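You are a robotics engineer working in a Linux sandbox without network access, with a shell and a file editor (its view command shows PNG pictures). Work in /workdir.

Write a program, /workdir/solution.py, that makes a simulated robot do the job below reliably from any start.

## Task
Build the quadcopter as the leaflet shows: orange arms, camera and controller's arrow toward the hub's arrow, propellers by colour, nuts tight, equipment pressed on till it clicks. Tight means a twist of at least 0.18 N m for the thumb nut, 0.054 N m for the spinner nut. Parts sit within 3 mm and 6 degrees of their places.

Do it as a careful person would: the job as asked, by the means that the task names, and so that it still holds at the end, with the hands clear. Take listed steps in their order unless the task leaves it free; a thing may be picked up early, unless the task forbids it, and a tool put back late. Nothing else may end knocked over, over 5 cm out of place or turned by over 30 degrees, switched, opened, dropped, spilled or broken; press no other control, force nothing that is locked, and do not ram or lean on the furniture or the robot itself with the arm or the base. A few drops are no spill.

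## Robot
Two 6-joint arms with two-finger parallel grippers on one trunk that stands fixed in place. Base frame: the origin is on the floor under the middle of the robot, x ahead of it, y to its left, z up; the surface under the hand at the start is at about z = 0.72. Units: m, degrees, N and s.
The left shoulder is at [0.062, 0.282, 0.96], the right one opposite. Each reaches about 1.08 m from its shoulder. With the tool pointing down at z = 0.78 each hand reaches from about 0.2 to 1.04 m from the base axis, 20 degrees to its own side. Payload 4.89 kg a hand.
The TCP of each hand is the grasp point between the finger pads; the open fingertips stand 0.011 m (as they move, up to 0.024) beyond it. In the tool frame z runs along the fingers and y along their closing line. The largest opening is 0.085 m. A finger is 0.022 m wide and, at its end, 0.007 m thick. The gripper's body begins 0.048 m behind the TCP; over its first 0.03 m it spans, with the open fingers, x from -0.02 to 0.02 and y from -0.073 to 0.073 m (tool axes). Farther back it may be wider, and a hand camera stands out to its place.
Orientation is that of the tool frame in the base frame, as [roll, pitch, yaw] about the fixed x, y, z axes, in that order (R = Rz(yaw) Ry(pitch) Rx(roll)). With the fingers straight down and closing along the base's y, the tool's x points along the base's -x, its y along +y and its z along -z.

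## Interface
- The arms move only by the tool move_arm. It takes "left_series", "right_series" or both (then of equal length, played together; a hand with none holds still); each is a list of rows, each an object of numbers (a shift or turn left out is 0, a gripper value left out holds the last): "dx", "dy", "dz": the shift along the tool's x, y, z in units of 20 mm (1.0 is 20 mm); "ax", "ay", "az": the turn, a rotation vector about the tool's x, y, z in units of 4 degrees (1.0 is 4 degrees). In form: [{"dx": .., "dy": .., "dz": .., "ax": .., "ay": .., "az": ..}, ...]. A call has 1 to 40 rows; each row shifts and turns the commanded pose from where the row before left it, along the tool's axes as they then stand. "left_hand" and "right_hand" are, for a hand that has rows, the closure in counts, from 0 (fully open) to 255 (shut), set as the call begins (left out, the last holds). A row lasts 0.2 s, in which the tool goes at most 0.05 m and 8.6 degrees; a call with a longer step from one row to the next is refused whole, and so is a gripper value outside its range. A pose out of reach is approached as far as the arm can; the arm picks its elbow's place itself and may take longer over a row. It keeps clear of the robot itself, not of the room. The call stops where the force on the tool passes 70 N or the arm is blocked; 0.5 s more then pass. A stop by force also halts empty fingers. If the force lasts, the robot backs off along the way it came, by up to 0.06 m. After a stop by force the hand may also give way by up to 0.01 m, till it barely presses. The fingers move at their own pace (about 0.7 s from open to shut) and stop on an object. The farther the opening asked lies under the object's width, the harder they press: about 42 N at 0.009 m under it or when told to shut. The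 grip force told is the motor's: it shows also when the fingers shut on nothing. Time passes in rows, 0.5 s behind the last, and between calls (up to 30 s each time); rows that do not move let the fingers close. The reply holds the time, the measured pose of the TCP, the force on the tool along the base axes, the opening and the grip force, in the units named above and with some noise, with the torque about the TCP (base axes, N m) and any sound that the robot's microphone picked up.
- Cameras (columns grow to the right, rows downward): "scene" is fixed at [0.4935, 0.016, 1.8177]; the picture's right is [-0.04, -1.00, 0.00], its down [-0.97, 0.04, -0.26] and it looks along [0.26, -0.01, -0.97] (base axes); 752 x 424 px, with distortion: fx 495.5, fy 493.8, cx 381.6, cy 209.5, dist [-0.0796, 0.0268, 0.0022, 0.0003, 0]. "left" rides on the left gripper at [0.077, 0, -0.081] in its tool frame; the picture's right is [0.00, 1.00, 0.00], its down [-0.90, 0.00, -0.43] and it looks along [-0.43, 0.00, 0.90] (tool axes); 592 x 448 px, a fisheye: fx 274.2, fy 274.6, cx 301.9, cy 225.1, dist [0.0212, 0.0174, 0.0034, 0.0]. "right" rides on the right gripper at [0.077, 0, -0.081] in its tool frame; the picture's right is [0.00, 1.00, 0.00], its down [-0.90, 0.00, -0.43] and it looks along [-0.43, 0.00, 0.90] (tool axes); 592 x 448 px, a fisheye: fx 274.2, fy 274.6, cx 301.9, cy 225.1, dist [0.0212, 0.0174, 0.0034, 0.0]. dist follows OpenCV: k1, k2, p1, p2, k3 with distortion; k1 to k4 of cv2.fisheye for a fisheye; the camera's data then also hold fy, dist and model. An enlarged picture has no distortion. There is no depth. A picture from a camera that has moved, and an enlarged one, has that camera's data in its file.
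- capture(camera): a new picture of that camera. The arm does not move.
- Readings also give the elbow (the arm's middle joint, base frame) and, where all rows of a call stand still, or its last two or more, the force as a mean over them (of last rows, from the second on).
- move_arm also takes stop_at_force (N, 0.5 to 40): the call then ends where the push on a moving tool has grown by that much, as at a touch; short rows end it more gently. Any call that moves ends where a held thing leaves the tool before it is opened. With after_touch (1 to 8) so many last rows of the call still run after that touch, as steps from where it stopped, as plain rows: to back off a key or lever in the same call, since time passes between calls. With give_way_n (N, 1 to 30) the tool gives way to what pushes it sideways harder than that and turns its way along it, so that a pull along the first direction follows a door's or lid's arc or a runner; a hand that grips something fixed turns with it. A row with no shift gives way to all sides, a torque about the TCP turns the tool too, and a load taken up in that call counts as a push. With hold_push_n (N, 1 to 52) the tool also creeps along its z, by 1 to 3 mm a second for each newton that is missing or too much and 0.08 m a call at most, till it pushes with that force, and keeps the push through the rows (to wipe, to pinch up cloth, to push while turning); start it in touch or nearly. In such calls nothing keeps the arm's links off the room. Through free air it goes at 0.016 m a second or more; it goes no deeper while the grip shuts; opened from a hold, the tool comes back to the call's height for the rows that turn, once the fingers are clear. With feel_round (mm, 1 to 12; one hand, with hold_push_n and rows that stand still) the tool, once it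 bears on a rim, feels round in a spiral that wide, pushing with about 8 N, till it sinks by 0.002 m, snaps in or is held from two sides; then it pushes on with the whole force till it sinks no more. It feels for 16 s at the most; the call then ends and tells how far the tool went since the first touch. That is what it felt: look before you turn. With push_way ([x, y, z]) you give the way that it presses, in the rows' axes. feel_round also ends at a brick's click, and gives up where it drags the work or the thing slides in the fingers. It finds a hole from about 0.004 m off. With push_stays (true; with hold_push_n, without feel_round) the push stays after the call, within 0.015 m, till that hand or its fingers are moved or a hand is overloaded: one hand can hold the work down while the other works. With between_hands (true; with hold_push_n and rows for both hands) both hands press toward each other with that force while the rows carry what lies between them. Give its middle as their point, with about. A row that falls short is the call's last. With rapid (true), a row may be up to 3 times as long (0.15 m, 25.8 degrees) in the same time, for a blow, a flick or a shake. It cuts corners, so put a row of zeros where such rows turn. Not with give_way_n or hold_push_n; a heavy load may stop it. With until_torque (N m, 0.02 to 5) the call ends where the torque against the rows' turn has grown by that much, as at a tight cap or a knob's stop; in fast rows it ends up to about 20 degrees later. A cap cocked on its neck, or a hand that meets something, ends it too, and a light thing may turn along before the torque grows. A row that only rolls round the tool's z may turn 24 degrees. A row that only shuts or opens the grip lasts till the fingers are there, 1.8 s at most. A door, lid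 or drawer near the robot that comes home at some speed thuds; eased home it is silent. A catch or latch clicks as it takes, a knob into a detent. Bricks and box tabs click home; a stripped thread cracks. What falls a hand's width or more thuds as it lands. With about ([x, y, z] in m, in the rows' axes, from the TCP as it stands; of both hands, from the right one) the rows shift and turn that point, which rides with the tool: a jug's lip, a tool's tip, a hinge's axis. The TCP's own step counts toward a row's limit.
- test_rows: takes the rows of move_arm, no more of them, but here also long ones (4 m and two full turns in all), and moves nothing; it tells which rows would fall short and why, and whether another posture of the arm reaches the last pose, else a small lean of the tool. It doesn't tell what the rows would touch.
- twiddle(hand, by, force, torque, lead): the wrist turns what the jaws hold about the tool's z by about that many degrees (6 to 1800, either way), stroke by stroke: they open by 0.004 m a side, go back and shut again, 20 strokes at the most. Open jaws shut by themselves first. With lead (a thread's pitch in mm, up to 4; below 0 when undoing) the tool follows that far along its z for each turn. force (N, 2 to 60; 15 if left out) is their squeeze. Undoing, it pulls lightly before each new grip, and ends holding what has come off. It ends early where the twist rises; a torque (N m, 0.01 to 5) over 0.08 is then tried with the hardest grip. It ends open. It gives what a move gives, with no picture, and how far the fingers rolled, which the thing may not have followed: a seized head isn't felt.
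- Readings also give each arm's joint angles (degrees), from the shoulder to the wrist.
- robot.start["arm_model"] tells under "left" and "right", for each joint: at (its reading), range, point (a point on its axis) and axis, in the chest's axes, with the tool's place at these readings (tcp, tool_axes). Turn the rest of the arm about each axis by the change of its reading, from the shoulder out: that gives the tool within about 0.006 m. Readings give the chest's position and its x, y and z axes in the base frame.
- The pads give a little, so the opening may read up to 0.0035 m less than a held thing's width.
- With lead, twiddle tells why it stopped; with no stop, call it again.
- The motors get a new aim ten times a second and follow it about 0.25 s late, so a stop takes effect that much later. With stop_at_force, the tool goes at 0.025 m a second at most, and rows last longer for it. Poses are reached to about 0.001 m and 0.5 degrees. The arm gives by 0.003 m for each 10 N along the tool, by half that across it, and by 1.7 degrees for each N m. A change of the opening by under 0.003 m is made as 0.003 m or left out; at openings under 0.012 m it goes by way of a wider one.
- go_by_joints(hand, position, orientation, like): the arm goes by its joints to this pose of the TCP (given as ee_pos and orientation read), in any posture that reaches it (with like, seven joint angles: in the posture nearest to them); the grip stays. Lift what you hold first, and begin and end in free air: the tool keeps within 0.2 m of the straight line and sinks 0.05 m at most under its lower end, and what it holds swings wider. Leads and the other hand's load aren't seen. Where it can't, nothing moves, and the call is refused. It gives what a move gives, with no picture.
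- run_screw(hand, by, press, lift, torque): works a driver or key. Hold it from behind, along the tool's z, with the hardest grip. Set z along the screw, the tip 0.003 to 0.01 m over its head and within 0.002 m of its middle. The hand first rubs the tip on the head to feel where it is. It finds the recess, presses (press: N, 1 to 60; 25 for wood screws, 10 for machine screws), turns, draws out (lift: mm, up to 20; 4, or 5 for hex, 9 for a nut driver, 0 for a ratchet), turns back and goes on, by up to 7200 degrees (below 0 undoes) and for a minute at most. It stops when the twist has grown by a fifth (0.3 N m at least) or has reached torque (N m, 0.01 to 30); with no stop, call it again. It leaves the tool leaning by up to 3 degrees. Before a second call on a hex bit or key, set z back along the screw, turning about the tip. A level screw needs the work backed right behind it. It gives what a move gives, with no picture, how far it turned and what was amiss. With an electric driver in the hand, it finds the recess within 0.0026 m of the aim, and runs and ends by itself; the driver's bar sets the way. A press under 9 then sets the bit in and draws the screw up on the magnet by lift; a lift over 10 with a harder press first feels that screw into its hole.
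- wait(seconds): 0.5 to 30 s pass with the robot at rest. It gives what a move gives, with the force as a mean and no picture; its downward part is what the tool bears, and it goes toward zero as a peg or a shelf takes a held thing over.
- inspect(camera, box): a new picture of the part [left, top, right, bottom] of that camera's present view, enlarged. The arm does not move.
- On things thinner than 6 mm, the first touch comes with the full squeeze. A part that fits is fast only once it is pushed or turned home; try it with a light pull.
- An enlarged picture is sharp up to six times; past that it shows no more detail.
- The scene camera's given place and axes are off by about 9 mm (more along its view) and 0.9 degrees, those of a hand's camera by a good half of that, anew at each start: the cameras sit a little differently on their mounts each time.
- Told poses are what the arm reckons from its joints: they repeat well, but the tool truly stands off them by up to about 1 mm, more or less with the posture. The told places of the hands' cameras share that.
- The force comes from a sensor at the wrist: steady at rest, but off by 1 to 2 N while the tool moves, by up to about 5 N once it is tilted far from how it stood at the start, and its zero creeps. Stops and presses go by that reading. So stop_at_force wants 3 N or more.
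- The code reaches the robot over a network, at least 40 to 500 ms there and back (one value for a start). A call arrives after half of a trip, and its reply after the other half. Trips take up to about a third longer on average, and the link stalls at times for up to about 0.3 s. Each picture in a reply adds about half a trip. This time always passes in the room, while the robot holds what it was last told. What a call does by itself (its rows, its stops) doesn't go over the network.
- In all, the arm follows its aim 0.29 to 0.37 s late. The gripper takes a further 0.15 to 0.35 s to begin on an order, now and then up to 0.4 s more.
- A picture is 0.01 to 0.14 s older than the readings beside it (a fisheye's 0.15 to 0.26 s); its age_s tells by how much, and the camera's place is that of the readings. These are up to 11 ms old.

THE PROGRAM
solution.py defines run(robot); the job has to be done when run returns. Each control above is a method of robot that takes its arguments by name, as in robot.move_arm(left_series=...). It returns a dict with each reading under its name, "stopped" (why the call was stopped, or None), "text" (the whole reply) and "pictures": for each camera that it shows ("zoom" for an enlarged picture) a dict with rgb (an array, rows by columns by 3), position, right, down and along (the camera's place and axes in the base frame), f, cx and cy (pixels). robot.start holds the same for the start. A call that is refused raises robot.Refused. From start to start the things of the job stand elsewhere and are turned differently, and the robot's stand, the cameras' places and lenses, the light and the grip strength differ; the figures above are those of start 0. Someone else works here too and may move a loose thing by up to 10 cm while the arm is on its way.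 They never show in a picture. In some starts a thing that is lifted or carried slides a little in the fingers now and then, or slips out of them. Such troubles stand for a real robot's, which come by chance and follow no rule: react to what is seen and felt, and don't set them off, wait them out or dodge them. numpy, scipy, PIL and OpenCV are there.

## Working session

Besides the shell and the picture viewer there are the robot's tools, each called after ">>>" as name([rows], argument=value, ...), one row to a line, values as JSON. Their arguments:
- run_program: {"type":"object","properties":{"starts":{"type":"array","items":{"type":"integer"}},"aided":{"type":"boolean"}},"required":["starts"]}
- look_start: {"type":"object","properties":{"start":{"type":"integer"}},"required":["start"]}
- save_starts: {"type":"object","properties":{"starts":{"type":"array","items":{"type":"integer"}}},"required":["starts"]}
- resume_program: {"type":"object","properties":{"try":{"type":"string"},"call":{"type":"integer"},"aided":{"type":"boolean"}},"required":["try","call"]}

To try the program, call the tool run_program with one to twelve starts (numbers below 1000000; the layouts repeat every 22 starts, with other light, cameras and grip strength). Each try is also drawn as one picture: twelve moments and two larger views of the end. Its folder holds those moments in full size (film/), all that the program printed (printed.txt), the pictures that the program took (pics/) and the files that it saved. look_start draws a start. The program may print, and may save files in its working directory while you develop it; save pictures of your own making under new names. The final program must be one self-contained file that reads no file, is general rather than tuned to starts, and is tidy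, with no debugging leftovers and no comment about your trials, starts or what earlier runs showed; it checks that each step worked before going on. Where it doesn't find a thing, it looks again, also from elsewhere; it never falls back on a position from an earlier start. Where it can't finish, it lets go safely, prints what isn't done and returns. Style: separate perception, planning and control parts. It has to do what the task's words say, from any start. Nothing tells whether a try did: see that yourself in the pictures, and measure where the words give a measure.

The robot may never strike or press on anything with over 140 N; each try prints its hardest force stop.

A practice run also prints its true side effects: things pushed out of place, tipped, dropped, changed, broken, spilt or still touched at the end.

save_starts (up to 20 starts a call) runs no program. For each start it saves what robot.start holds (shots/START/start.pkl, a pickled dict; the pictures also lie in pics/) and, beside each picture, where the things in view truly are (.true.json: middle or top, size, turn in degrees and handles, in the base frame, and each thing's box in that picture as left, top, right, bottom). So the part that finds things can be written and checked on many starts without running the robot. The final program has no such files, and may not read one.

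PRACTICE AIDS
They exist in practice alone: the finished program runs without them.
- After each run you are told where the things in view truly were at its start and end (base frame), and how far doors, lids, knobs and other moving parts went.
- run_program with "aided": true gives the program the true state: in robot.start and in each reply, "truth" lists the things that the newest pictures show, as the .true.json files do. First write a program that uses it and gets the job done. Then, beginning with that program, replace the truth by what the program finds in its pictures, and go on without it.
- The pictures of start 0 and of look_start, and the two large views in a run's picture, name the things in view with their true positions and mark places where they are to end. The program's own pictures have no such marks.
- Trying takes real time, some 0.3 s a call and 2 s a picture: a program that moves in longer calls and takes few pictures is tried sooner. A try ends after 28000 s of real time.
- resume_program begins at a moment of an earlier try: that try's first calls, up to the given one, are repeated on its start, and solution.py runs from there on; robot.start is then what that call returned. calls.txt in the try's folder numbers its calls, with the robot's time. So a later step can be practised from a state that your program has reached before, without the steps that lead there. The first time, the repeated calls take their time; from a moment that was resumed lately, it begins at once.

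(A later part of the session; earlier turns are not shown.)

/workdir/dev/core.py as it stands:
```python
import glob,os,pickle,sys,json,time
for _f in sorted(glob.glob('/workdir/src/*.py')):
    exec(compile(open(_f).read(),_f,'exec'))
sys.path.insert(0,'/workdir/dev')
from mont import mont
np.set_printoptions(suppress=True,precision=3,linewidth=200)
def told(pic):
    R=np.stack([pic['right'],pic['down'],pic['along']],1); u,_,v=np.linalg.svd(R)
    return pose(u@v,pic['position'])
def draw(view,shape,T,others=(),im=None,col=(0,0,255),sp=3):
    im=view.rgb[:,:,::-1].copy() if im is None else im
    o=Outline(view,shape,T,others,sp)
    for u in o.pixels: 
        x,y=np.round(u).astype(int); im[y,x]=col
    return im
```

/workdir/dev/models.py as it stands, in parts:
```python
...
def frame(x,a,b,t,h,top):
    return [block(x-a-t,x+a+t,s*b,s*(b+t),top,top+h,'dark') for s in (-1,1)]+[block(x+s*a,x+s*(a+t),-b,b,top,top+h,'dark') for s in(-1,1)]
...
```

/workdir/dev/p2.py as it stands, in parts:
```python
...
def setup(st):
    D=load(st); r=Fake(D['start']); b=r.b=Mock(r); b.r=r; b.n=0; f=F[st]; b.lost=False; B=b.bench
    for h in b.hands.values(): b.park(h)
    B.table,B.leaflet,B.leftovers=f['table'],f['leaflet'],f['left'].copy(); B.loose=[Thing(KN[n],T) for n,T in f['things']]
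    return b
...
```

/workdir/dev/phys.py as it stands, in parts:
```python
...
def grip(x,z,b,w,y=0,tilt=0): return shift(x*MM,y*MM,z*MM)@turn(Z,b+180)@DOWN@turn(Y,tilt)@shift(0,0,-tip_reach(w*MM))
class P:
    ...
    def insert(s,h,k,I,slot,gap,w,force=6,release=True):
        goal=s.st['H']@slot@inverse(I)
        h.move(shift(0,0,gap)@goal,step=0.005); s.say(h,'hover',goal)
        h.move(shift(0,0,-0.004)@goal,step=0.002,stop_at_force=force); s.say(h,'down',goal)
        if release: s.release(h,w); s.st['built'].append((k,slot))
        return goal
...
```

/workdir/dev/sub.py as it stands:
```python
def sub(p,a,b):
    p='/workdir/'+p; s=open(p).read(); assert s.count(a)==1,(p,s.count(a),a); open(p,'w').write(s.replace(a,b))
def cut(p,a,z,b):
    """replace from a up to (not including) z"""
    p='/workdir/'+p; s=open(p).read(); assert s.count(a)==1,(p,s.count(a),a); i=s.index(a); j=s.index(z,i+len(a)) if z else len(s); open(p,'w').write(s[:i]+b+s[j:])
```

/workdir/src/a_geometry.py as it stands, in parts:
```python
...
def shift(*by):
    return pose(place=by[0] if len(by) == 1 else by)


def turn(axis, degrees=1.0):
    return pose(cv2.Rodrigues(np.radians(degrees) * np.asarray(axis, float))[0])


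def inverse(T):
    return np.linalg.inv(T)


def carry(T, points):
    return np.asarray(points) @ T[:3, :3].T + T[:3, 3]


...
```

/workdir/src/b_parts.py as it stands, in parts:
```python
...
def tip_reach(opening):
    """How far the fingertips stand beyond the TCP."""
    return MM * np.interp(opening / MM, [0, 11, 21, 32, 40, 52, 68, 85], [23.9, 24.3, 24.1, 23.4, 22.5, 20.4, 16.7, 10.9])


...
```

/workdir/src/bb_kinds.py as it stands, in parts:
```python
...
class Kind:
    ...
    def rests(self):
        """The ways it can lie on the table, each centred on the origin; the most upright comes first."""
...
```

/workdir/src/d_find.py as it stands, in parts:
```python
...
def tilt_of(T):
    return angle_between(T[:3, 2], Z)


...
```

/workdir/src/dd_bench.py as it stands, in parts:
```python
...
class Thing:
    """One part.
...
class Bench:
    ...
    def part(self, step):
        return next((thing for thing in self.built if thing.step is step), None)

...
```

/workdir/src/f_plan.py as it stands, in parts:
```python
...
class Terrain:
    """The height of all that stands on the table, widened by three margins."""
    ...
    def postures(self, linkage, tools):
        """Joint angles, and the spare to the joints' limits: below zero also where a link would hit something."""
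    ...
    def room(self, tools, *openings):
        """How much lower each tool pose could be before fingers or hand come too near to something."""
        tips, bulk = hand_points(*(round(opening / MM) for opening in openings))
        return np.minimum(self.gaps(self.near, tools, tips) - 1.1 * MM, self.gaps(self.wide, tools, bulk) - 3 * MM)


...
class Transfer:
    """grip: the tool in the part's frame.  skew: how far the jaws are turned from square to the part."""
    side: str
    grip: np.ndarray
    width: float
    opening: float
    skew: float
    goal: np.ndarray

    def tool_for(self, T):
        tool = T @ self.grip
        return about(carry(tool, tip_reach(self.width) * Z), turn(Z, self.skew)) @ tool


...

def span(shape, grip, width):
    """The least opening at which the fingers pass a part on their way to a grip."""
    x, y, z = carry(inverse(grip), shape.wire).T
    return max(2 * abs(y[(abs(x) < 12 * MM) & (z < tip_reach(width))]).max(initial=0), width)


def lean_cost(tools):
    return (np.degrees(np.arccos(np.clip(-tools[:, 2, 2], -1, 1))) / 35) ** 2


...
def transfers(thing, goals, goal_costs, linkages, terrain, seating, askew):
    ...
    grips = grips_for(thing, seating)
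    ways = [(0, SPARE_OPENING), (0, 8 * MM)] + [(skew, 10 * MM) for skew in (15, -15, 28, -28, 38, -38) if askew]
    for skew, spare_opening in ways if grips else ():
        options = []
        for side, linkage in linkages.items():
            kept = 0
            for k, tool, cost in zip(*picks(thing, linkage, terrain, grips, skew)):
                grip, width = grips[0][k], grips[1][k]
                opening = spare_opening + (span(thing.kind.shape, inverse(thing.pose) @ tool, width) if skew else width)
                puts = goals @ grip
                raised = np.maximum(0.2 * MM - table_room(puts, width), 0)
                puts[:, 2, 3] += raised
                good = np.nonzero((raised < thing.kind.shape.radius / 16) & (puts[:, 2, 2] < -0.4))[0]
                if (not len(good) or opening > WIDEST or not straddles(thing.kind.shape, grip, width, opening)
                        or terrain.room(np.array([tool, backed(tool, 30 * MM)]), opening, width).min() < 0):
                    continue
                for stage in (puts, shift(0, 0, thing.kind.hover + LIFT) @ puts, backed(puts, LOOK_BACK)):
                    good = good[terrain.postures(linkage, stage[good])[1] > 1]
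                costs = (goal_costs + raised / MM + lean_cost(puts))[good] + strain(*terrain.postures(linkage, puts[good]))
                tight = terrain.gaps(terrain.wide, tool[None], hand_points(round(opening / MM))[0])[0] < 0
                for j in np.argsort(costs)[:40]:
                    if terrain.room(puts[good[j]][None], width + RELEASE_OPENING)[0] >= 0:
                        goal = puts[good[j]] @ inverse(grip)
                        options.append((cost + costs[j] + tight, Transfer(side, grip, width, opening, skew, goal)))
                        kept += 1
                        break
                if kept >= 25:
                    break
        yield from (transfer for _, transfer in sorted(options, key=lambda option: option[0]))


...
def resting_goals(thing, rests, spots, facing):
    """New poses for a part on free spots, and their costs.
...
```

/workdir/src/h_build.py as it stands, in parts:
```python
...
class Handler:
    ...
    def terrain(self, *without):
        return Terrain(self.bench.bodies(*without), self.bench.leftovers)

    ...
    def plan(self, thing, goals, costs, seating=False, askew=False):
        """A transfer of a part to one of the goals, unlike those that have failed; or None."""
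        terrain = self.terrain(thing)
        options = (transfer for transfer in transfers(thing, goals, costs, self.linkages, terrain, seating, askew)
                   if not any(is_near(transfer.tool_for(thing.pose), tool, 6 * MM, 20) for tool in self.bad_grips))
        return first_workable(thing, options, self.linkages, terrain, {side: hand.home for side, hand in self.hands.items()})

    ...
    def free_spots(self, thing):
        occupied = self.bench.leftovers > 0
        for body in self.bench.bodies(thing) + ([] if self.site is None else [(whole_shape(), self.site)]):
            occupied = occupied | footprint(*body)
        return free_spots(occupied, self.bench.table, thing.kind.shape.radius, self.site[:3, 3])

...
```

```bash
cd /workdir; grep -A3 -h "TAKE.*skew -\?[1-9]" runs/0[12]*/log.txt | cut -c1-170; cd dev; cat > p7.py <<'EOF'
from p2 import *
b=setup(18); L=b.linkages['right']; terrain=Terrain([],b.bench.leftovers*0); print(L.points[0], b.linkages['left'].points[0])
for st in (0,1,12,13,18): print(st,setup(st).linkages['right'].points[0], setup(st).linkages['right'].points[1])
for lean in (0,15,30,45,52,60,66):
    rs=np.arange(.9,1.3,.005); tools=np.array([shift(.062,-.282,.728)@turn(Z,-16)@shift(r,0,0)@turn(Y,-lean)@DOWN@shift(0,0,-.024) for r in rs]); sp=terrain.postures(L,tools)[1]; print(lean,rs[sp>0].max() if (sp>0).any() else None, terrain.room(tools[:1],0.0))
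EOF
python3 p7.py
```

```text
 405 1110   TAKE canopy right [-1.6 0.0 4.2] lean 15/15 skew -15 open 61 to [680.0 20.0 720.0] t0
 408 1122    take canopy #106 q0.57 [0.2 -0.2 0.0] [0.0 -0.0 -0.0] tr [0.6 -0.9 0.1] y-0 t0/0
 411 1129    shut 43.9 F [-1.0 0.1 0.4]
 412 1129    sight_grip canopy #107 q0.51 [1.5 4.7 0.2] [-0.2 0.1 -0.0] tr [0.6 -1.2 0.9] y-0 t0/1
--
 179  451   TAKE top deck left [71.9 0.0 2.6] lean 13/15 skew -28 open 76 to [590.0 -353.0 721.5] t0
 181  461    take topdeck #49 q0.63 [-0.4 0.4 -0.0] [0.0 0.0 0.0] tr [0.5 -0.3 0.8] y0 t2/2
 184  469    shut 30.8 F [-1.7 -1.0 10.3]
 187  476 SETBACK the fingers did not close on the top deck as they should False
--
 322  737   TAKE battery right [0.7 0.0 9.3] lean 45/45 skew 15 open 47 to [530.0 -400.0 720.0] t0
 324  752    take battery #80 q0.67 [-0.2 0.5 -0.0] [-0.0 -0.0 -0.0] tr [0.2 0.6 0.8] y-0 t0/0
 327  759    shut 30.1 F [-0.7 1.8 1.9]
 328  759    sight_grip battery #81 q0.74 [1.8 -1.2 -0.5] [0.3 0.2 0.2] tr [0.4 0.7 0.9] y0 t0/0
--
 423 1122   TAKE canopy right [-0.7 0.0 9.3] lean 45/45 skew -28 open 71 to [560.0 250.0 720.0] t0
 425 1132    take canopy #107 q0.56 [1.4 0.8 0.0] [0.0 0.0 0.1] tr [1.2 0.7 0.1] y0 t0/0
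 428 1138 SETBACK the fingers met something on their way to the canopy False
 428 1138 STEP 10 canopy cpu 138
--
 432 1149   TAKE canopy right [8.5 -0.0 10.0] lean 45/45 skew -28 open 71 to [560.0 250.0 720.0] t0
 434 1156    take canopy #109 q0.56 [1.3 0.8 0.0] [0.0 0.0 0.1] tr [1.0 0.1 0.1] y-0 t0/0
 437 1163    shut 44.3 F [0.5 3.0 1.9]
 438 1163    sight_grip canopy #110 q0.53 [1.5 1.2 -0.2] [0.5 -0.5 1.5] tr [0.5 -0.3 1.7] y-0 t1/0
[ 0.06 -0.42  0.96] [0.06 0.42 0.96]
0 [ 0.06 -0.42  0.96] [ 0.055 -0.282  0.96 ]
1 [ 0.06 -0.42  0.96] [ 0.09  -0.285  0.96 ]
12 [ 0.06 -0.42  0.96] [ 0.091 -0.286  0.96 ]
13 [ 0.06 -0.42  0.96] [ 0.063 -0.282  0.96 ]
18 [ 0.06 -0.42  0.96] [ 0.104 -0.289  0.96 ]
0 0.935 [0.007]
15 1.0050000000000001 [0.004]
30 1.0550000000000002 [0.001]
45 1.0900000000000003 [-0.001]
52 1.0950000000000002 [-0.012]
60 None [-0.033]
66 None [-0.048]
```

```bash
cd /workdir; cat > /tmp/e2.py <<'EOF'
import sys; sys.path.insert(0,'dev')
from sub import *
p='src/f_plan.py'
sub(p,'''    """grip: the tool in the part's frame.  skew: how far the jaws are turned from square to the part."""''','''    """grip: the tool in the part's frame.  skew, aside: how the open jaws are turned and shifted from that."""''')
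sub(p,"    skew: float\n","    skew: float\n    aside: float\n")
sub(p,"turn(Z, self.skew)) @ tool\n","turn(Z, self.skew)) @ tool @ shift(0, self.aside, 0)\n")
cut(p,"def span(shape","def lean_cost",'''def span(shape, grip, width):
    """The middle and the width of what the fingers have to pass on their way to a grip."""
    x, y, z = carry(inverse(grip), shape.wire).T
    y = np.r_[y[(abs(x) < 12 * MM) & (z < tip_reach(width))], -width / 2, width / 2]
    return (y.min() + y.max()) / 2, np.ptp(y)


''')
sub(p,"""                opening = spare_opening + (span(thing.kind.shape, inverse(thing.pose) @ tool, width) if skew else width)
""","""                aside, wide = span(thing.kind.shape, inverse(thing.pose) @ tool, width) if skew else (0, width)
                tool, opening = tool @ shift(0, aside, 0), min(wide + spare_opening, WIDEST)
""")
sub(p,"not len(good) or opening > WIDEST or","not len(good) or opening < wide + 6 * MM or")
sub(p,"Transfer(side, grip, width, opening, skew, goal)","Transfer(side, grip, width, opening, skew, aside, goal)")
EOF
python3 /tmp/e2.py; time python3 dev/t4.py -v 18 15 | grep -v "arm(\|spinner\|propeller"; python3 dev/t4.py 8 9 10 11 12
```

```text
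   hub(0.82 -0.13 t0) r l0 -> (0.57 -0.14 t0)
   top deck(1.06 0.26 t0) l l30 -> (0.64 0.18 t0)
   camera(0.97 -0.34 t0) r l15 -> (0.57 0.07 t0)
   battery(0.89 -0.24 t0) r l0 -> (0.57 0.09 t0)
   controller(0.96 -0.23 t0) r l15 -> (0.57 0.08 t0)
   canopy(1.09 -0.57 t0) r l45 skew-38 -> (0.72 0.07 t0)
   mast(1.04 -0.43 t83) r l31 -> (0.56 0.11 t83)
   mast(0.56 0.11 t83) l l38 -> (0.57 0.09 t0)
18 site [ 0.57 -0.14] 90 built 20 takes 33 cpu 34 sim 2175
   hub(0.88 -0.16 t0) r l0 -> (0.56 0.00 t0)
   camera(0.95 -0.49 t90) r l0 -> (0.71 -0.17 t29)
   canopy(1.07 -0.53 t0) r l45 skew-28 -> (0.71 0.21 t0)
   mast(0.65 -0.23 t83) r l23 -> (0.56 -0.23 t0)
15 site [0.56 0.  ] -90 built 20 takes 28 cpu 27 sim 1997
8 site [0.57 0.  ] -135 built 20 takes 28 cpu 23 sim 1999
9 site [ 0.53 -0.2 ] 120 built 20 takes 27 cpu 24 sim 1905
10 site [ 0.51 -0.02] 90 built 20 takes 27 cpu 24 sim 1918
11 site [0.59 0.  ] -90 built 20 takes 30 cpu 26 sim 2043
12 site [0.59 0.  ] -90 built 20 takes 32 cpu 27 sim 2146
real	1m1.950s
user	1m3.693s
sys	0m0.770s
```

```bash
cd /workdir/dev; cat > p8.py <<'EOF'
from p2 import *
b=setup(1); B=b.bench; b.site=shift(.59,0.06,.72)@turn(Z,-90); B.leftovers*=0
def can(kind,T):
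    t=Thing(kind,T,examined=True); B.loose=[t]; rests=kind.rests
    better = [rest for rest in rests[1:] if tilt_of(rest) < tilt_of(T) - 30]; same = min(rests, key=lambda rest: abs(tilt_of(rest) - tilt_of(T)))
    for c,ask in ((rests[:1], False), (better, False), ([same], True)):
        tr=c and b.plan(t,*resting_goals(t,c,b.free_spots(t),None),askew=ask)
        if tr: return '%3d'%tr.skew
    return '  X'
print(can(DECK,shift(1.078,.295,.72)@turn(Z,149)))
for kind,rs in ((DECK,(1.04,1.08,1.12,1.15)),(CANOPY,(1.08,1.11,1.13)),(BATTERY,(1.11,1.13)),(ORANGE_ARM,(1.08,1.12)),(GREEN_PROPELLER,(1.08,1.12))):
    for x in rs: print(kind.name,x,' '.join(can(kind,shift(x,.3,.72)@turn(Z,yaw)@kind.rests[0]) for yaw in range(0,360 if kind.fold==1 else 180,30 if kind.fold==1 else 15)),flush=True)
EOF
time python3 p8.py; grep -h "moved \[" ../runs/0{18,19,20}*/log.txt | awk -F'moved' '{split($2,a,/[][ ]+/); if (a[2]^2+a[3]^2>900) print}' | cut -c1-170; grep -h "not where it was seen" -B2 -A6 ../runs/020*/log.txt | grep "identify\|take " | cut -c1-150 | head -40
```

```text
  0
top deck 1.04   0   0   0  28   0   0   0   0 -15   0   0   0
top deck 1.08   0   0   0   X   0   0   0   0 -38   X   0   0
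top deck 1.12   0   0   X   X  15   0   0   0   X   X   0   0
top deck 1.15   0   0   X   X  38   0   0 -15   X   X   X   0
canopy 1.08   0   0   0 -15 -38   X   X  28  15   0   0   0
canopy 1.11   0 -15 -28 -38   X   X   X   X  38  15   0   0
canopy 1.13   X   X   X   X   X   X   X   X   X   X   X   X
battery 1.11   0 -15 -28  28  15   0   0 -15  28  15   0   0
battery 1.13   X   X   X   X   X   X   X   X   X   X   X   X
orange arm 1.08   0   0   0   0   0   0   0   0   0   0   0   0
orange arm 1.12 -15 -38   X   0   0   0   0   0   0   0  38  15
green propeller 1.08   0   0 -15 -15 -38   X   X  28  15   0   0   0
green propeller 1.12   X   X   X   X   X   X   X   X   X   X   X   X
 180  435    take topdeck #49 q0.07 [-2.1 -6.8 -0.0] [0.0 0.0 3.4] tr [-88.1 16.2 8.5] y1 t9/0
 184  443    identify top deck #50 q0.07 at [1015.4 300.4 730.4] moved [10.1 -13.0 1.3] tr [-75.9 10.0 9.8] y-170 t5/0 cpu4
 184  443 SETBACK there is no way to take the top deck True
 762 1834    take spinnernut #205 q0.14 [0.1 0.1 -0.0] [0.0 -0.0 -0.0] tr -
 767 1852    identify spinner nut #206 q0.33 at [607.4 37.8 729.0] moved [0.3 0.5 0.0] tr - cpu1
 770 1866    take spinnernut #207 q0.23 [0.2 0.4 -0.0] [0.0 -0.0 0.2] tr -
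 127  307    identify hub #13 q0.10 at [880.6 -702.8 720.0] moved [2.4 -14.2 -0.0] tr [305.6 -561.8 0.5] y142 t0/0 cpu1
 157  368    identify hub #16 q0.68 at [575.0 -141.2 720.0] moved [1.0 0.2 0.1] tr [0.0 -0.2 0.5] y-0 t0/0 cpu1
 159  375    take hub #17 q0.67 [-0.3 0.2 0.0] [0.0 -0.0 0.1] tr [-0.3 -0.1 0.5] y-0 t0/0
 801 2055    take spinnernut #205 q0.17 [0.0 -0.0 0.0] [0.0 -0.0 -0.6] tr -
 805 2064    identify spinner nut #206 q0.47 at [607.7 158.7 729.0] moved [0.1 -0.3 -0.0] tr - cpu1
 807 2070    take spinnernut #207 q0.27 [0.9 1.3 -0.0] [0.0 -0.0 0.1] tr -
 900 2443    identify spinner nut #231 q0.06 at [611.9 174.3 720.0] moved [1.2 4.5 0.0] tr - cpu1
 929 2494    identify spinner nut #235 q0.45 at [655.4 251.6 720.0] moved [-1.6 1.5 0.0] tr - cpu1
 931 2499    take spinnernut #236 q0.42 [0.4 0.1 -0.0] [-0.0 -0.0 3.1] tr -
real	0m52.089s
user	1m15.449s
sys	0m1.351s
```

```bash
cd /workdir; cat src/d_find.py
```

```text
# ======================================================================================
# Perception: a map of the table and the things on it
# ======================================================================================

CELL = 2 * MM
CORNER, CELLS = np.array([0.2, -0.8]), (550, 800)
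LEVELS = np.array([0, 6, 12, 20, 28, 46]) * MM
TINTS = dict(table=('table',), dark=('dark', 'black'), pale=('white', 'grey'), steel=('steel', 'chrome'),
             orange=('orange', 'wood'), yellow=('yellow', 'brass'), red=('red',), blue=('blue',),
             purple=('purple',), green=('green',))
TINT = {name: i for i, name in enumerate(TINTS)}
TINT_OF = np.array([next(i for i, names in enumerate(TINTS.values()) if colour in names) for colour in COLOURS])
MISTAKEN_FOR = (('steel', 'pale', 1.0), ('steel', 'dark', 0.7), ('pale', 'steel', 1.0), ('orange', 'yellow', 0.7),
                ('yellow', 'orange', 0.3), ('red', 'orange', 0.3))


def cell_of(points):
    index = np.rint((np.asarray(points)[..., :2] - CORNER) / CELL).astype(int)
    return np.clip(index[..., 0], 0, CELLS[0] - 1), np.clip(index[..., 1], 0, CELLS[1] - 1)


def cell_points(mask, z=0.0):
    flat = np.argwhere(mask) * CELL + CORNER
    return np.c_[flat, np.full(len(flat), z)]


def disc(radius):
    cells = int(round(radius / CELL))
    return np.uint8(np.hypot(*np.mgrid[-cells:cells + 1, -cells:cells + 1]) <= cells + 0.3)


def distance_to(mask):
    return cv2.distanceTransform(np.uint8(~mask), cv2.DIST_L2, cv2.DIST_MASK_PRECISE) * CELL


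def grown(mask, radius):
    return distance_to(mask) <= radius + 0.3 * CELL


def opened(mask, radius):
    """What is left of a mask without its parts that are narrower than a disc."""
    return grown(~grown(~mask, radius), radius)


def largest_patch(mask):
    labels, count = ndimage.label(mask)
    return labels == 1 + np.argmax(np.bincount(labels.ravel())[1:]) if count else mask


def best_run(values):
    """The slice of a row of numbers that has the greatest sum."""
    totals = np.r_[0, np.cumsum(values)]
    end = (totals - np.minimum.accumulate(totals)).argmax()
    return slice(totals[:end + 1].argmin(), end)


def best_rectangle(votes):
    """The mask of the rectangle, about square to the map, that holds the greatest sum of votes."""
    size, found = CELLS[::-1], []
    for yaw in np.arange(-12, 12.1, 0.5):
        turning = cv2.getRotationMatrix2D((size[0] / 2, size[1] / 2), yaw, 1)
        turned, columns = cv2.warpAffine(np.float32(votes), turning, size), slice(None)
        for _ in range(3):
            rows = best_run(turned[:, columns].sum(1))
            columns = best_run(turned[rows].sum(0))
        found.append((turned[rows, columns].sum(), turning, (rows, columns)))
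    _, turning, window = max(found, key=lambda rectangle: rectangle[0])
    mask = np.zeros(CELLS, np.uint8)
    mask[window] = 1
    return cv2.warpAffine(mask, turning, size, flags=cv2.WARP_INVERSE_MAP) > 0


def footprint(shape, T):
    covered = np.zeros(CELLS, bool)
    covered[cell_of(shape.from_above(T, CELL)[0])] = True
    return covered


@functools.cache
def tint_table():
    """For each colour of a 64-step cube, how well it suits each tint (0 to 255): lit or shaded, sharp or blurred."""
    weights = np.float32([0.6, 1, 1])
    cube = to_lab(np.mgrid[:64, :64, :64].reshape(3, 1, -1).T * 4 + 2)[:, 0] * weights
    gaps = np.full((len(cube), len(TINTS)), np.inf, np.float32)
    for (name, rgb), tint in zip(COLOURS.items(), TINT_OF):
        if name == 'table':
            looks = [np.multiply(rgb, light) + fade * max(1 - light, 0) * X
                     for light in np.arange(0.46, 1.26, 0.07) for fade in (0, 18)]
        else:
            shares = (0.8, 1.0) if tint == TINT['dark'] else (0.6, 0.8, 1.0)
            looks = [light * (share * np.add(rgb, sheen * np.subtract(255, rgb)) + np.multiply(1 - share, COLOURS['table']))
                     for light in (0.8, 0.9, 1.0, 1.15) for share in shares for sheen in (0.0, 0.2)]
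        looks = to_lab([np.minimum(looks, 255)])[0] * weights
        gaps[:, tint] = np.minimum(gaps[:, tint], ((looks ** 2).sum(1) - 2 * cube @ looks.T).min(1))
    likely, mix = np.exp(-(gaps - gaps.min(1, keepdims=True)) / 30), np.eye(len(TINTS), dtype=np.float32)
    for tint, other, share in MISTAKEN_FOR:
        mix[TINT[other], TINT[tint]] = share
    return np.uint8(254 * likely / likely.sum(1, keepdims=True) @ mix).reshape(64, 64, 64, -1)


def tints_of(view):
    """Each pixel's tints, after setting the white balance by the table's colour."""
    rgb = np.float32(view.rgb)
    hue, saturation, value = cv2.split(cv2.cvtColor(rgb / 255, cv2.COLOR_RGB2HSV))
    table = (abs(hue - 182) < 28) & (abs(saturation - 0.28) < 0.16) & (value > 0.35)
    if table.sum() > 500:
        rgb = rgb * np.float32(COLOURS['table']) / np.median(rgb[table], axis=0)
    index = np.uint8(np.minimum(rgb, 255)) // 4
    return tint_table()[index[..., 0], index[..., 1], index[..., 2]]


def blot(mask, view, bodies, margin):
    """Clears the pixels of a mask that show the bodies, with a margin."""
    for shape, T in bodies:
        for solid in shape.solids:
            ends = carry(T, solid.points)[solid.ends]
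            pixels = view.project(np.linspace(ends[:, 0], ends[:, 1], 6).reshape(-1, 3))
            outline = cv2.convexHull(np.int32(np.clip(np.rint(pixels), -2000, 2000)))
            cv2.fillConvexPoly(mask, outline, 0)
            cv2.polylines(mask, [outline], True, 0, 2 * margin)


class Chart:
    """The pictures' tints, thrown on level planes over the table and averaged, near views counting most.

    bare marks where any picture shows the table itself.  Bodies that are found are covered: their
    pixels count no more, so that what is left in the end is what nothing explains.
    """

    def __init__(self, views):
        self.views, self.covered = views, []
        self.tints = [tints_of(view) for view in views]
        self.masks = [view.inside(view.grid).astype(np.uint8, order='C') for view in views]
        for view, mask in zip(views, self.masks):
            blot(mask, view, view.blockers, 7)
        self.layers, self.bare = np.zeros((len(LEVELS), len(TINTS)) + CELLS, np.uint8), np.zeros(CELLS, bool)
        self.paint((0, 0), CELLS, levels=[0])
        top = self.layers[0, TINT['table']] > 150
        self.table = ~grown(~best_rectangle(1.0 * (top & self.bare) - 0.6 * ~top), 4 * MM)
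        self.open, cells = self.table.copy(), np.argwhere(self.table)
        for view, tints in zip(views, self.tints):
            tints[~self.table[cell_of(view.on_level(view.grid, TABLE))], TINT['dark']:TINT['steel'] + 1] //= 4
        self.paint(cells.min(0) - 20, cells.max(0) + 20)

    def paint(self, low, high, levels=range(len(LEVELS))):
        low, high = (np.clip(np.int32(corner) // 5 * 5, 0, CELLS) for corner in (low, high))
        window, size = np.s_[low[0]:high[0], low[1]:high[1]], tuple(map(int, high - low))[::-1]
        coarse = np.moveaxis(np.mgrid[low[0] + 2:high[0]:5, low[1] + 2:high[1]:5], 0, -1) * CELL + CORNER
        for k in levels:
            points = np.dstack([coarse, np.full(coarse.shape[:2], TABLE + LEVELS[k])])
            total, weights = np.zeros(size[::-1] + (len(TINTS),), np.float32), np.full(size[::-1], 1e-3, np.float32)
            total[..., TINT['table']] = 180 * weights
            for view, tints, mask in zip(self.views, self.tints, self.masks):
                near = np.float32((0.3 / np.linalg.norm(points - view.origin, axis=2)) ** 8)
                pixels = cv2.resize(np.float32(view.project(points)), size)
                weight = cv2.resize(near, size) * cv2.remap(mask, pixels, None, cv2.INTER_NEAREST)
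                thrown = cv2.remap(tints, pixels, None, cv2.INTER_LINEAR)
                total += thrown * weight[..., None]
                weights += weight
                if k == 0:
                    self.bare[window] |= (weight > 1e-3) & (thrown[..., TINT['table']] > 230)
            self.layers[(k, slice(None)) + window] = np.moveaxis(total / weights[..., None], -1, 0)

    def cover(self, shape, T):
        for view, mask in zip(self.views, self.masks):
            blot(mask, view, [(shape, T)], 2)
        middle, reach = (carry(T, shape.middle)[:2] - CORNER) / CELL, (shape.radius + 0.07) / CELL
        self.paint(middle - reach, middle + reach)
        self.open &= ~grown(footprint(shape, T), 4 * MM)
        self.covered.append((shape, T))

    def leftovers(self):
        """The height of what stands on the table uncovered: wooden rests, and anything unknown."""
        tints = self.layers[2]
        wood = opened((tints[TINT['orange']] > 120) & self.table, 2 * MM)
        other = opened((tints[TINT['table']] < 70) & ~grown(wood, 8 * MM) & ~grown(~self.table, 20 * MM), 6 * MM)
        broad = grown(opened(wood, 13 * MM), 40 * MM)
        return np.maximum(wood * np.where(broad, 19 * MM, 12 * MM), other * 30 * MM)


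def mean_under(layers, layer, points, middles, yaws):
    """The mean of some layers under a pattern of points, for each middle (rows) and yaw (columns)."""
    rows, columns = cell_of(middles)
    means = []
    for yaw in yaws:
        steps = np.rint(points @ turn(Z, yaw)[:2, :2].T / CELL).astype(int)
        offsets = (layer * CELLS[0] + steps[:, 0]) * CELLS[1] + steps[:, 1]
        means.append(layers.take((rows * CELLS[1] + columns)[:, None] + offsets, mode='clip').mean(1))
    return np.stack(means, 1)


def find_leaflet(chart):
    """The pose of the middle of the leaflet's front foot line, x pointing to its back; None if there is none."""
    foot = cell_points(largest_patch(opened(chart.table & ~opened(chart.bare, 6 * MM), 50 * MM)))
    if not len(foot):
        return None
    half = LEAFLET.points[:, 1].max()
    front, side = np.linspace(-half, half, 40), np.linspace(0.01, 0.1, 8)

    def border(out):
        return np.r_[[(-out, y) for y in front], [(x, s * (half + out)) for x in side for s in (-1, 1)]]

    middles = np.mgrid[-0.03:0.1:CELL, -0.06:0.06:CELL, :1].reshape(3, -1).T + [foot[:, 0].min(), foot[:, 1].mean(), TABLE]
    yaws, bare = np.arange(-25, 25.5, 1.0), cv2.GaussianBlur(np.float32(chart.bare), (0, 0), 2)
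    scores = mean_under(bare, 0, border(4 * MM), middles, yaws) - mean_under(bare, 0, border(-4 * MM), middles, yaws)
    i, j = np.unravel_index(scores.argmax(), scores.shape)
    return shift(middles[i]) @ turn(Z, yaws[j])


class Stencil:
    """How a shape that rests in a certain way looks from above: patches of one tint, and a rim of table."""

    def __init__(self, shape, rest):
        points, colours = shape.from_above(rest, min(1.2 * MM, shape.radius / 30))
        tree, tints, draw = cKDTree(points[:, :2]), TINT_OF[colours], np.random.default_rng(0).choice
        self.rest, self.main, self.radius = rest, 1 + np.bincount(tints)[1:].argmax(), np.linalg.norm(points[:, :2], axis=1).max()
        pure = (tints[tree.query(points[:, :2], 13)[1]] == tints[:, None]).mean(1) > 0.9
        layer = abs(points[:, 2:] - LEVELS).argmin(1) * len(TINTS)
        patches = [np.nonzero(pure & (tints == tint))[0] for tint in np.unique(tints)]
        patches = [(len(patch) ** 0.5, draw(patch, min(len(patch) // 3, 90))) for patch in patches if len(patch) > 40]
        self.patches = [(weight / sum(w for w, _ in patches), layer[some] + tints[some], points[some, :2])
                        for weight, some in patches]
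        grid = np.mgrid[-40:41, -40:41].reshape(2, -1).T * (self.radius + 12 * MM) / 40
        self.rim = draw(grid[abs(tree.query(grid)[0] - 7 * MM) < 2 * MM], 50)
        self.rim_layer = np.sort(layer)[len(layer) // 4] + TINT['table']

    def match(self, layers, middles, yaws):
        score = 0.2 + mean_under(layers, self.rim_layer, self.rim, middles, yaws) / 320
        for weight, layer, points in self.patches:
            score *= (0.04 + mean_under(layers, layer, points, middles, yaws) / 265) ** weight
        return score


@functools.cache
def stencils(kind):
    return [Stencil(kind.shape, rest) for rest in (*kind.propped, *kind.rests)]


def tilt_of(T):
    return angle_between(T[:3, 2], Z)


def is_usual(kind, T):
    """Whether a part lies as it is likely to: upright, or, if it is round and tall, on its side."""
    return tilt_of(T) < 15 or (not kind.fold and np.ptp(kind.shape.points[:, 2]) > 15 * MM and tilt_of(T) < 120)


def slack_of(kind, across=3 * MM, yaw=4.0):
    """How far a fit may stray: parts that lean on a batten or holder are free in height and tilt as well."""
    return (across, across, 3 * MM, 4, 4, yaw) if kind.propped else (across, across, 0.4 * MM, 0.4, 0.4, yaw)


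def yaws_for(kind, rest, step):
    """The turns about the vertical at which a resting part looks different."""
    if 15 < tilt_of(rest) < 165:
        return np.arange(0, 360, step)
    return np.arange(0, 360 / kind.fold, step) if kind.fold else np.zeros(1)


def guesses(chart, kind, shunned):
    """Scored poses: for each way to rest the best, and the best that faces another way."""
    allowed = np.ones(CELLS, bool)
    allowed[cell_of(np.reshape(shunned, (-1, 3)))] = False
    allowed = chart.open & ~grown(~allowed, 12 * MM)
    for stencil in stencils(kind):
        likely = grown(chart.layers[1:, stencil.main].max(0) > 90, 4 * MM) & allowed
        stride = 1 if stencil.radius < 20 * MM else 2
        likely[np.arange(CELLS[0]) % stride > 0] = likely[:, np.arange(CELLS[1]) % stride > 0] = False
        middles = cell_points(likely, TABLE)
        yaws = yaws_for(kind, stencil.rest, min(np.degrees(2 * stride * CELL / stencil.radius), 15))
        if len(middles):
            scores = stencil.match(chart.layers, middles, yaws) * (1 if is_usual(kind, stencil.rest) else 0.75)
            for _ in yaws[:2]:
                i, j = np.unravel_index(scores.argmax(), scores.shape)
                yield scores[i, j], shift(middles[i]) @ turn(Z, yaws[j]) @ stencil.rest
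                scores[:, abs(wrap(yaws - yaws[j])) < 30] = 0


def nearest_views(views, point, count=3):
    """The views that show a point largest."""
    def shows(view):
        way = unit(point - view.origin)[None]
        return view.inside(view.project(point), 12) and cast(view.blockers, view.origin, way)[3][0] < 0

    return sorted(filter(shows, views), key=lambda view: view.pixel_size(point))[:count]


def find(chart, kind, shunned=(), least=0.25):
    """The pose of the best match for a kind that the chart still shows, away from shunned places; or None."""
    ranked, fits = sorted(guesses(chart, kind, shunned), key=lambda guess: -guess[0]), []
    for score, T in ranked[:5]:
        if score > max(least, 0.7 * ranked[0][0]):
            views = nearest_views(chart.views, carry(T, kind.shape.middle))
            T = hunt(views, kind.shape, T, shifted(T, 8 * MM, 11), chart.covered)[0]
            T = refine(views, kind.shape, T, slack_of(kind, 2 * MM, 5.0), chart.covered, (4, 3, 2))
            fits.append((score * (0.2 + agreement(views, kind.shape, T, chart.covered)), T))
    return max(fits, key=lambda fit: fit[0])[1] if fits else None


def tint_match(view, tints, shape, poses, others, count=36):
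    """How well the picture has the shape's colours where it would be, for some close poses.  Glare may hide any colour."""
    T = poses[len(poses) // 2]
    pixels = view.project(carry(T, shape.points))
    low, high = np.maximum(pixels.min(0), 0), np.minimum(pixels.max(0), view.size - 1)
    grid = low + np.maximum(high - low, 0) * np.indices((count, count)).reshape(2, -1).T / (count - 1)
    rays = view.rays(grid[view.inside(grid)])
    far, colour, _, owner = cast([(shape, T), *others, *view.blockers], view.origin, rays)
    points = carry(inverse(T), view.origin + rays[owner == 0] * far[owner == 0, None])
    pixels = view.project(points @ poses[:, :3, :3].transpose(0, 2, 1) + poses[:, None, :3, 3])
    columns, rows = np.moveaxis(np.int32(np.clip(pixels + 0.5, 0, view.size - 1)), -1, 0)
    glare = view.rgb[rows, columns].min(-1) > 205
    return np.maximum(tints[rows, columns, TINT_OF[colour[owner == 0]]] / 255, 0.55 * glare).sum(1) / (len(points) + count)


def likeness(views, tints, shape, T, others):
    """For each view, how well it shows a placed shape's edges and colours; less if it would lie inside the others."""
    clash = sum(other.holds(carry(inverse(P) @ T, shape.wire[::4]), MM).mean() for other, P in others
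                if length(carry(P, other.middle) - carry(T, shape.middle)) < other.radius + shape.radius)
    return np.array([(0.15 + agreement([view], shape, T, others, 2.0)) * tint_match(view, t, shape, T[None], others)[0]
                     for view, t in zip(views, tints)]) * max(1 - 3 * clash, 0.1)


def identify(views, kind, T, others):
    """The pose of a part near T from close pictures, of all its ways to rest and to face, and its likeness."""
    shape, spot, tries, fits = kind.shape, shift(*carry(T, kind.shape.middle)[:2], TABLE), [], []
    tints = [tints_of(view) for view in views]
    for rest in (*kind.propped, *kind.rests):
        if shape.radius < 40 * MM:
            yaws = yaws_for(kind, rest, 15)
        elif angle_between(T[2, :3], rest[2, :3]) < 30:
            yaws = bearing((T @ inverse(rest))[:3, 0]) + np.add.outer([0, 180], np.arange(-12, 13, 4)).ravel()
        else:
            continue
        for yaw in yaws:
            P = spot @ turn(Z, yaw) @ rest
            poses = shifted(P, 14 * MM, 15)
            odds = np.prod([0.1 + tint_match(view, t, shape, poses, others, 16) for view, t in zip(views, tints)], 0)
            tries.append((*hunt(views, shape, P, poses, others, 1.3 * MM, odds), rest))
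    for rank, (P, _, rest) in enumerate(sorted(tries, key=lambda found: -found[1])):
        if rank > 5 and sum(fit[-1] is rest for fit in fits) > 1:
            continue
        centre = carry(P, shape.middle)
        P = hunt(views, shape, P, shifted(P, 1.5 * MM, 5, yaws=np.linspace(-1, 1, 7) * 0.16 / shape.radius, centre=centre),
                 others, blur=0.5 * MM)[0]
        P = refine(views, shape, P, slack_of(kind, 2 * MM, 6.0), others, (20, 16, 12, 6, 3)[0 if kind.propped else 2:])
        likes = likeness(views, tints, shape, P, others)
        fits.append((likes.mean() * (1 if is_usual(kind, P) else 0.85), likes, P, rest))
    _, likes, P, rest = max(fits, key=lambda fit: fit[0])
    if not kind.propped:
        P = about(carry(P, shape.middle), swing(P[:3, :3] @ rest[2, :3], Z)) @ P
    sunk = TABLE - carry(P, shape.points)[:, 2].min()
    return shift(0, 0, max(sunk, 0) if kind.propped else sunk) @ P, likes
```

```bash
cd /workdir; cat src/c_view.py
```

```text
# ======================================================================================
# Perception: pictures, edges and pose fitting
# ======================================================================================

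def to_lab(rgb):
    """Lightness and colour, weighted so that shadows count for less than a change of colour."""
    return cv2.cvtColor(np.asarray(rgb, np.float32) / 255, cv2.COLOR_RGB2Lab) * np.float32([1, 1.6, 1.6])


LAB = to_lab([list(COLOURS.values())])[0]


def sample(image, pixels):
    flat = np.float32(pixels).reshape(-1, 2)
    padded = np.zeros((-(-len(flat) // 1024) * 1024, 2), np.float32)
    padded[:len(flat)] = flat
    found = cv2.remap(image, padded.reshape(-1, 1024, 2), None, cv2.INTER_LINEAR, borderMode=cv2.BORDER_REPLICATE)
    return found.reshape((-1,) + image.shape[2:])[:len(flat)].reshape(pixels.shape[:-1] + image.shape[2:])


class View:
    """A picture with its lens and its camera's pose (axes: right, down, along)."""

    def __init__(self, picture, tool, mount, blockers=()):
        self.rgb = np.asarray(picture['rgb'])
        self.tool, self.camera, self.blockers = tool, tool @ mount, list(blockers)
        self.f = np.array([picture['f'], picture.get('fy', picture['f'])])
        self.centre = np.array([picture['cx'], picture['cy']])
        self.fisheye = np.asarray(picture['dist']) if picture.get('model') == 'fisheye' else None
        self.size, self.gradients = np.array(self.rgb.shape[1::-1]), {}

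    def lab(self):
        return cv2.GaussianBlur(to_lab(self.rgb), (0, 0), 0.7)

    def slopes(self, blur):
        """The picture's gradients after blurring by some pixels, scaled so that a step keeps its strength."""
        blur = max(round(blur), 1.6)
        if blur not in self.gradients:
            soft = cv2.GaussianBlur(self.lab, (0, 0), blur)
            self.gradients[blur] = [cv2.Sobel(soft, -1, 1 - k, k) * (blur / 12.8) for k in (0, 1)]
        return self.gradients[blur]

    @property
    def origin(self):
        return self.camera[:3, 3]

    @property
    def grid(self):
        return np.mgrid[:self.size[0], :self.size[1]].T

    def bend(self, angle):
        return angle * np.polyval(np.r_[self.fisheye[::-1], 1.0], angle ** 2)

    def project(self, points):
        P = carry(inverse(self.camera), points)
        if self.fisheye is None:
            return P[..., :2] / np.maximum(P[..., 2:], 1e-4) * self.f + self.centre
        r = np.maximum(np.linalg.norm(P[..., :2], axis=-1, keepdims=True), 1e-9)
        return P[..., :2] / r * self.bend(np.arctan2(r, P[..., 2:])) * self.f + self.centre

    def rays(self, pixels):
        m = (np.asarray(pixels, float) - self.centre) / self.f
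        if self.fisheye is None:
            local = unit(np.concatenate([m, np.ones_like(m[..., :1])], -1))
        else:
            angles = np.linspace(0, 1.6, 400)
            a = np.interp(np.linalg.norm(m, axis=-1, keepdims=True), self.bend(angles), angles)
            local = np.concatenate([unit(m) * np.sin(a), np.cos(a)], -1)
        return local @ self.camera[:3, :3].T

    def on_level(self, pixels, z):
        rays = self.rays(pixels)
        return self.origin + rays * (z - self.origin[2]) / np.minimum(rays[..., 2:], -1e-3)

    def inside(self, pixels, margin=3):
        ok = ((pixels >= margin) & (pixels <= self.size - 1 - margin)).all(-1)
        if self.fisheye is not None:
            ok &= np.linalg.norm((pixels - self.centre) / self.f, axis=-1) < 1.08
        return ok

    def pixel_size(self, point):
        """The length that one pixel covers at a point."""
        way = np.asarray(point) - self.origin
        across = unit(np.cross(way, self.camera[:3, 0])) * MM
        return MM / length(self.project(point + across) - self.project(point))


class Outline:
    """Points on the edges of a placed shape that a view shows, and the picture's edges near them."""

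    def __init__(self, view, shape, T, others=(), spacing=4.0):
        self.view = view
        eye = carry(inverse(T), view.origin)
        a, b = shape.points[shape.ends[:, 0]], shape.points[shape.ends[:, 1]]
        facing = (shape.sides * (eye - a)[:, None]).sum(2) > 0
        edges = np.nonzero((facing[:, 0] != facing[:, 1]) | (facing[:, 0] & shape.sharp))[0]
        spans = np.linalg.norm(view.project(carry(T, a[edges])) - view.project(carry(T, b[edges])), axis=1)
        run = np.r_[0, np.cumsum(np.minimum(spans, 900))]
        marks = np.arange(spacing / 2, run[-1], spacing)
        k = np.searchsorted(run, marks) - 1
        edge, share = edges[k], ((marks - run[k]) / (run[k + 1] - run[k]))[:, None]
        local = a[edge] * (1 - share) + b[edge] * share
        shown = view.inside(view.project(carry(T, local)), 5)
        edge, share, local = edge[shown], share[shown], local[shown]

        points = carry(T, local)
        sight = points - view.origin
        depth = np.linalg.norm(sight, axis=1)
        along = unit(b[edge] - a[edge]) @ T[:3, :3].T
        pixel = view.pixel_size(carry(T, shape.middle))
        aside = unit(np.cross(along, sight)) * pixel * 1.2
        bodies = [(shape, T)] + list(others) + view.blockers
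        far, colour, normal, owner = (np.stack(np.split(m, 2)) for m in cast(
            bodies, view.origin, unit(np.vstack([sight - aside, sight + aside]))))
        far = np.minimum(far, 9.0)
        near = 7 * pixel + np.where(shape.sharp[edge], 0.3, 2.5) * MM
        own = ((owner == 0) & (abs(far - depth) < near)).any(0)
        free = far.min(0) > depth - near
        painted = colour[0] != colour[1]
        folded = ((normal[0] * normal[1]).sum(1) < 0.8) | (abs(far[0] - far[1]) > 12 * pixel + MM)
        keep = own & free & (painted | folded)

        self.edge, self.share, self.local = edge[keep], share[keep], local[keep]
        self.pixels = view.project(points[keep])
        tangent = unit(view.project(points[keep] + along[keep] * 1e-4) - self.pixels)
        self.normal = tangent[:, ::-1] * [1, -1]
        self.normal *= np.sign(((view.project(points[keep] + aside[keep]) - self.pixels) * self.normal).sum(1))[:, None]
        self.colours, self.owners = colour[:, keep], owner[:, keep]
        self.weight = np.where(painted[keep], 1.0, 0.4)
        change = LAB[self.colours[1]] - LAB[self.colours[0]]
        self.change = unit(change)
        self.sure = np.clip(np.linalg.norm(change, axis=1) / 40, 0, 1) * (self.colours != COLOUR['steel']).all(0)
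        self.found = self.strength = None

    def __len__(self):
        return len(self.local)

    def response(self, reach, step=1.0):
        """How much the picture looks like each edge, at offsets across it."""
        offsets = np.arange(-reach - 2 * step, reach + 2.5 * step, step)
        line = self.pixels[:, None] + self.normal[:, None] * offsets[None, :, None]
        tangent = (self.normal[:, ::-1] * [1, -1])[:, None]
        profile = sum(sample(self.view.lab, line + k * tangent) for k in (-1.2, 0, 1.2)) / 3
        slope = (profile[:, 2:] - profile[:, :-2]) / (2 * step)
        size = np.linalg.norm(slope, axis=2)
        agree = (slope * self.change[:, None]).sum(2) / (size + 1e-6)
        return offsets[1:-1], size * (1 - 0.45 * self.sure[:, None] * (1 - agree)) * self.view.inside(line[:, 1:-1], 1)

    def search(self, reach):
        """Keeps the three best edges of the picture across each point."""
        offsets, r = self.response(max(reach, 2), 0.5 if reach <= 4 else 1.0)
        left, mid, right = r[:, :-2], r[:, 1:-1], r[:, 2:]
        peaks = np.where((mid > left) & (mid >= right) & (mid > 1.2), mid, 0)
        best = np.argsort(-peaks, axis=1)[:, :3]
        l, m, r = (np.take_along_axis(v, best, 1) for v in (left, mid, right))
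        fine = np.clip(0.5 * (l - r) / np.minimum(l - 2 * m + r, -1e-6), -0.5, 0.5)
        self.found = offsets[1:-1][best] + fine * (offsets[1] - offsets[0])
        peak = np.take_along_axis(peaks, best, 1)
        self.strength = peak / (peak + 4) * np.sqrt(peak / (peak[:, :1] + 1e-6))

    def across(self, T, camera=None):
        """How far each point lies across its edge from where it was sampled."""
        points = carry(T if camera is None else self.view.camera @ inverse(camera) @ T, self.local)
        return ((self.view.project(points) - self.pixels) * self.normal).sum(1)

    def match(self, at, spread):
        """The miss of each point to its likeliest picture edge, and a weight for it."""
        miss = at[:, None] - self.found
        weight = self.strength / (1 + (miss / spread) ** 2) ** 2
        best = weight.argmax(1)[:, None]
        return np.take_along_axis(miss, best, 1)[:, 0], np.take_along_axis(weight, best, 1)[:, 0] * self.weight


def settle(outlines, place, slack, spread, start, rounds=5):
    """Robust least squares for the unknowns x; place(x, k) gives outline k's pose and camera.

    slack is each unknown's spread about zero.  Gives x and its covariance.
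    """
    x, n = np.array(start, float), len(slack)
    slopes = [np.stack([(o.across(*place(x + 1e-5 * e, k)) - o.across(*place(x, k))) / 1e-5 for e in np.eye(n)], 1)
              for k, o in enumerate(outlines)]
    for r in range(rounds):
        H, g = np.diag(1 / np.square(slack)), x / np.square(slack)
        for k, (o, J) in enumerate(zip(outlines, slopes)):
            miss, weight = o.match(o.across(*place(x, k)), spread * (1.6 - 0.9 * r / (rounds - 1)))
            weight = weight / (4 * max(spread, 1.0) ** 2)
            H, g = H + J.T @ (J * weight[:, None]), g + J.T @ (weight * miss)
        x = x - np.linalg.solve(H, g)
    return x, np.linalg.inv(H)


def hunt(views, shape, T, poses, others=(), blur=0.0, odds=1.0):
    """The pose, of many near T, at which the shape's outline lies best on the pictures' edges, and its score.

    odds: how likely each pose is on other grounds.
    """
    total, count = np.zeros(len(poses)), 8.0
    for view in views:
        pixel = view.pixel_size(carry(T, shape.middle))
        outline = Outline(view, shape, T, others, max(7.0, blur / pixel))
        if len(outline):
            pixels = view.project(outline.local @ poses[:, :3, :3].transpose(0, 2, 1) + poses[:, None, :3, 3])
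            slope = sum(sample(g, pixels) * outline.normal[:, k, None] for k, g in enumerate(view.slopes(blur / pixel)))
            size = np.linalg.norm(slope, axis=2)
            size *= 1 - 0.45 * outline.sure * (1 - (slope * outline.change).sum(2) / (size + 1e-6))
            total += (size / (size + 3) * outline.weight * view.inside(pixels, 0)).sum(1)
            count += outline.weight.sum()
    total *= odds / count
    return poses[total.argmax()], total.max()


def refine(views, shape, T, slack, others=(), reaches=(10, 5, 3), frame=np.eye(4)):
    """Fits a pose to the pictures' edges.  slack: its spread along and about the frame's axes (m, degrees)."""
    pivot = pose(frame[:3, :3], carry(T, shape.middle))
    back, x = inverse(pivot) @ T, np.zeros(6)
    for reach in reaches:
        outlines = [Outline(view, shape, pivot @ nudge(x) @ back, others) for view in views]
        outlines = [outline for outline in outlines if len(outline)]
        for outline in outlines:
            outline.search(reach)
        x, _ = settle(outlines, lambda x, k: (pivot @ nudge(x) @ back, None),
                      np.r_[slack[:3], np.radians(slack[3:])], reach / 2.5, x)
    return pivot @ nudge(x) @ back


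def agreement(views, shape, T, others=(), spread=1.2):
    """The share of the shape's outline that lies on the pictures' edges, within some pixels or a fifth of a millimetre."""
    hits, total = 0.0, 0.0
    for view in views:
        outline, near = Outline(view, shape, T, others), max(spread, 0.2 * MM / view.pixel_size(carry(T, shape.middle)))
        if len(outline):
            outline.search(max(round(1.5 * near), 3))
            hits, total = hits + outline.match(np.zeros(len(outline)), near)[1].sum(), total + outline.weight.sum()
    return hits / (total + 3)


def shifted(T, reach, count, frame=np.eye(4), yaws=(0,), centre=None):
    """Poses on a grid round T, across the frame's z, turned about it as well."""
    grid, centre = np.linspace(-reach, reach, count), T[:3, 3] if centre is None else centre
    moves = np.array([shift(frame[:3, :3] @ [x, y, 0]) for x in grid for y in grid])
    return np.concatenate([moves @ about(centre, turn(frame[:3, 2], yaw)) @ T for yaw in yaws])


def track(views, shape, T, slack, others, reach, yaw=0.0, frame=np.eye(4)):
    """Follows a shape from about T to where the pictures show it.  Gives its pose and their agreement."""
    poses = shifted(T, reach, 13, frame, np.linspace(-yaw, yaw, 5) if yaw else (0,), carry(T, shape.middle))
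    T = refine(views, shape, hunt(views, shape, T, poses, others, reach / 12)[0], slack, others, frame=frame)
    return T, agreement(views, shape, T, others, 2.0)


def track_held(view, shape, T, pads, others):
    """Follows a held shape, which sits about as at T or has sagged and tipped between the pads.

    pads: a frame between them, with y across the jaws and z as near to downward as they allow.
    """
    firm, fit = track([view], shape, T, (1.5 * MM, 0.7 * MM, 0.3 * MM, 0.7, 1.2, 1.5), others, 2.5 * MM, 4, pads)
    roll = turn(Z, rotation_vector(inverse(pads) @ firm @ inverse(T) @ pads)[2])
    poses = np.array([pads @ shift(x * MM, 0, z * MM) @ turn(Y, pitch) @ roll @ inverse(pads) @ T
                      for x in (-0.5, 0, 0.5) for z in np.arange(0, 7, 0.4) for pitch in np.arange(-12, 12.5, 1.5)])
    sagged = refine([view], shape, hunt([view], shape, T, poses, others, 0.25 * MM)[0],
                    (0.3 * MM, 0.7 * MM, 2 * MM, 0.7, 4, 1.5), others, frame=pads)
    sagged_fit = agreement([view], shape, sagged, others, 2.0)
    sag = (inverse(pads) @ sagged @ inverse(T) @ pads)[2, 3]
    return (sagged, sagged_fit) if sag > 1.2 * MM and sagged_fit > fit - 0.02 else (firm, fit)


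def fit_mount(views, shape, T):
    """Finds where a hand's camera truly sits, from pictures of a level shape taken from several sides.

    Gives the camera's pose on the hand, the shape's pose, and how well the two explain the pictures.
    """
    sightings = []
    for view in views:
        tries = [shift(view.camera[:3, 2] * depth * MM) @ T for depth in (-14, 0, 14)]
        tries = [hunt([view], shape, P, shifted(P, 16 * MM, 23, view.camera, (-4, 0, 4)))[0] for P in tries]
        tries = [refine([view], shape, P, (8 * MM,) * 3 + (1, 1, 3)) for P in tries]
        sightings.append(inverse(view.camera) @ max(tries, key=lambda P: agreement([view], shape, P)))
    slack = np.r_[[10 * MM] * 3, np.radians([1, 1, 1]), 30 * MM, 30 * MM, 0.7 * MM, np.radians([0.15, 0.15, 10])]

    def misses(x):
        gaps = [inverse(T @ nudge(x[6:])) @ view.tool @ CAMERA_MOUNT @ nudge(x[:6]) @ seen
                for view, seen in zip(views, sightings)]
        return np.r_[np.ravel([np.r_[gap[:3, 3] / MM, rotation_vector(gap) * 2] for gap in gaps]), x / slack]

    x = least_squares(misses, np.zeros(12), x_scale=slack, loss='soft_l1').x
    for reach in (6, 3):
        for view in views:
            view.camera = view.tool @ CAMERA_MOUNT @ nudge(x[:6])
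        outlines = [Outline(view, shape, T @ nudge(x[6:])) for view in views]
        for outline in outlines:
            outline.search(reach)
        x, _ = settle(outlines, lambda x, k: (T @ nudge(x[6:]), views[k].tool @ CAMERA_MOUNT @ nudge(x[:6])),
                      slack, reach / 2.5, x)
    return CAMERA_MOUNT @ nudge(x[:6]), T @ nudge(x[6:]), agreement(views, shape, T @ nudge(x[6:]), spread=2.0)
```

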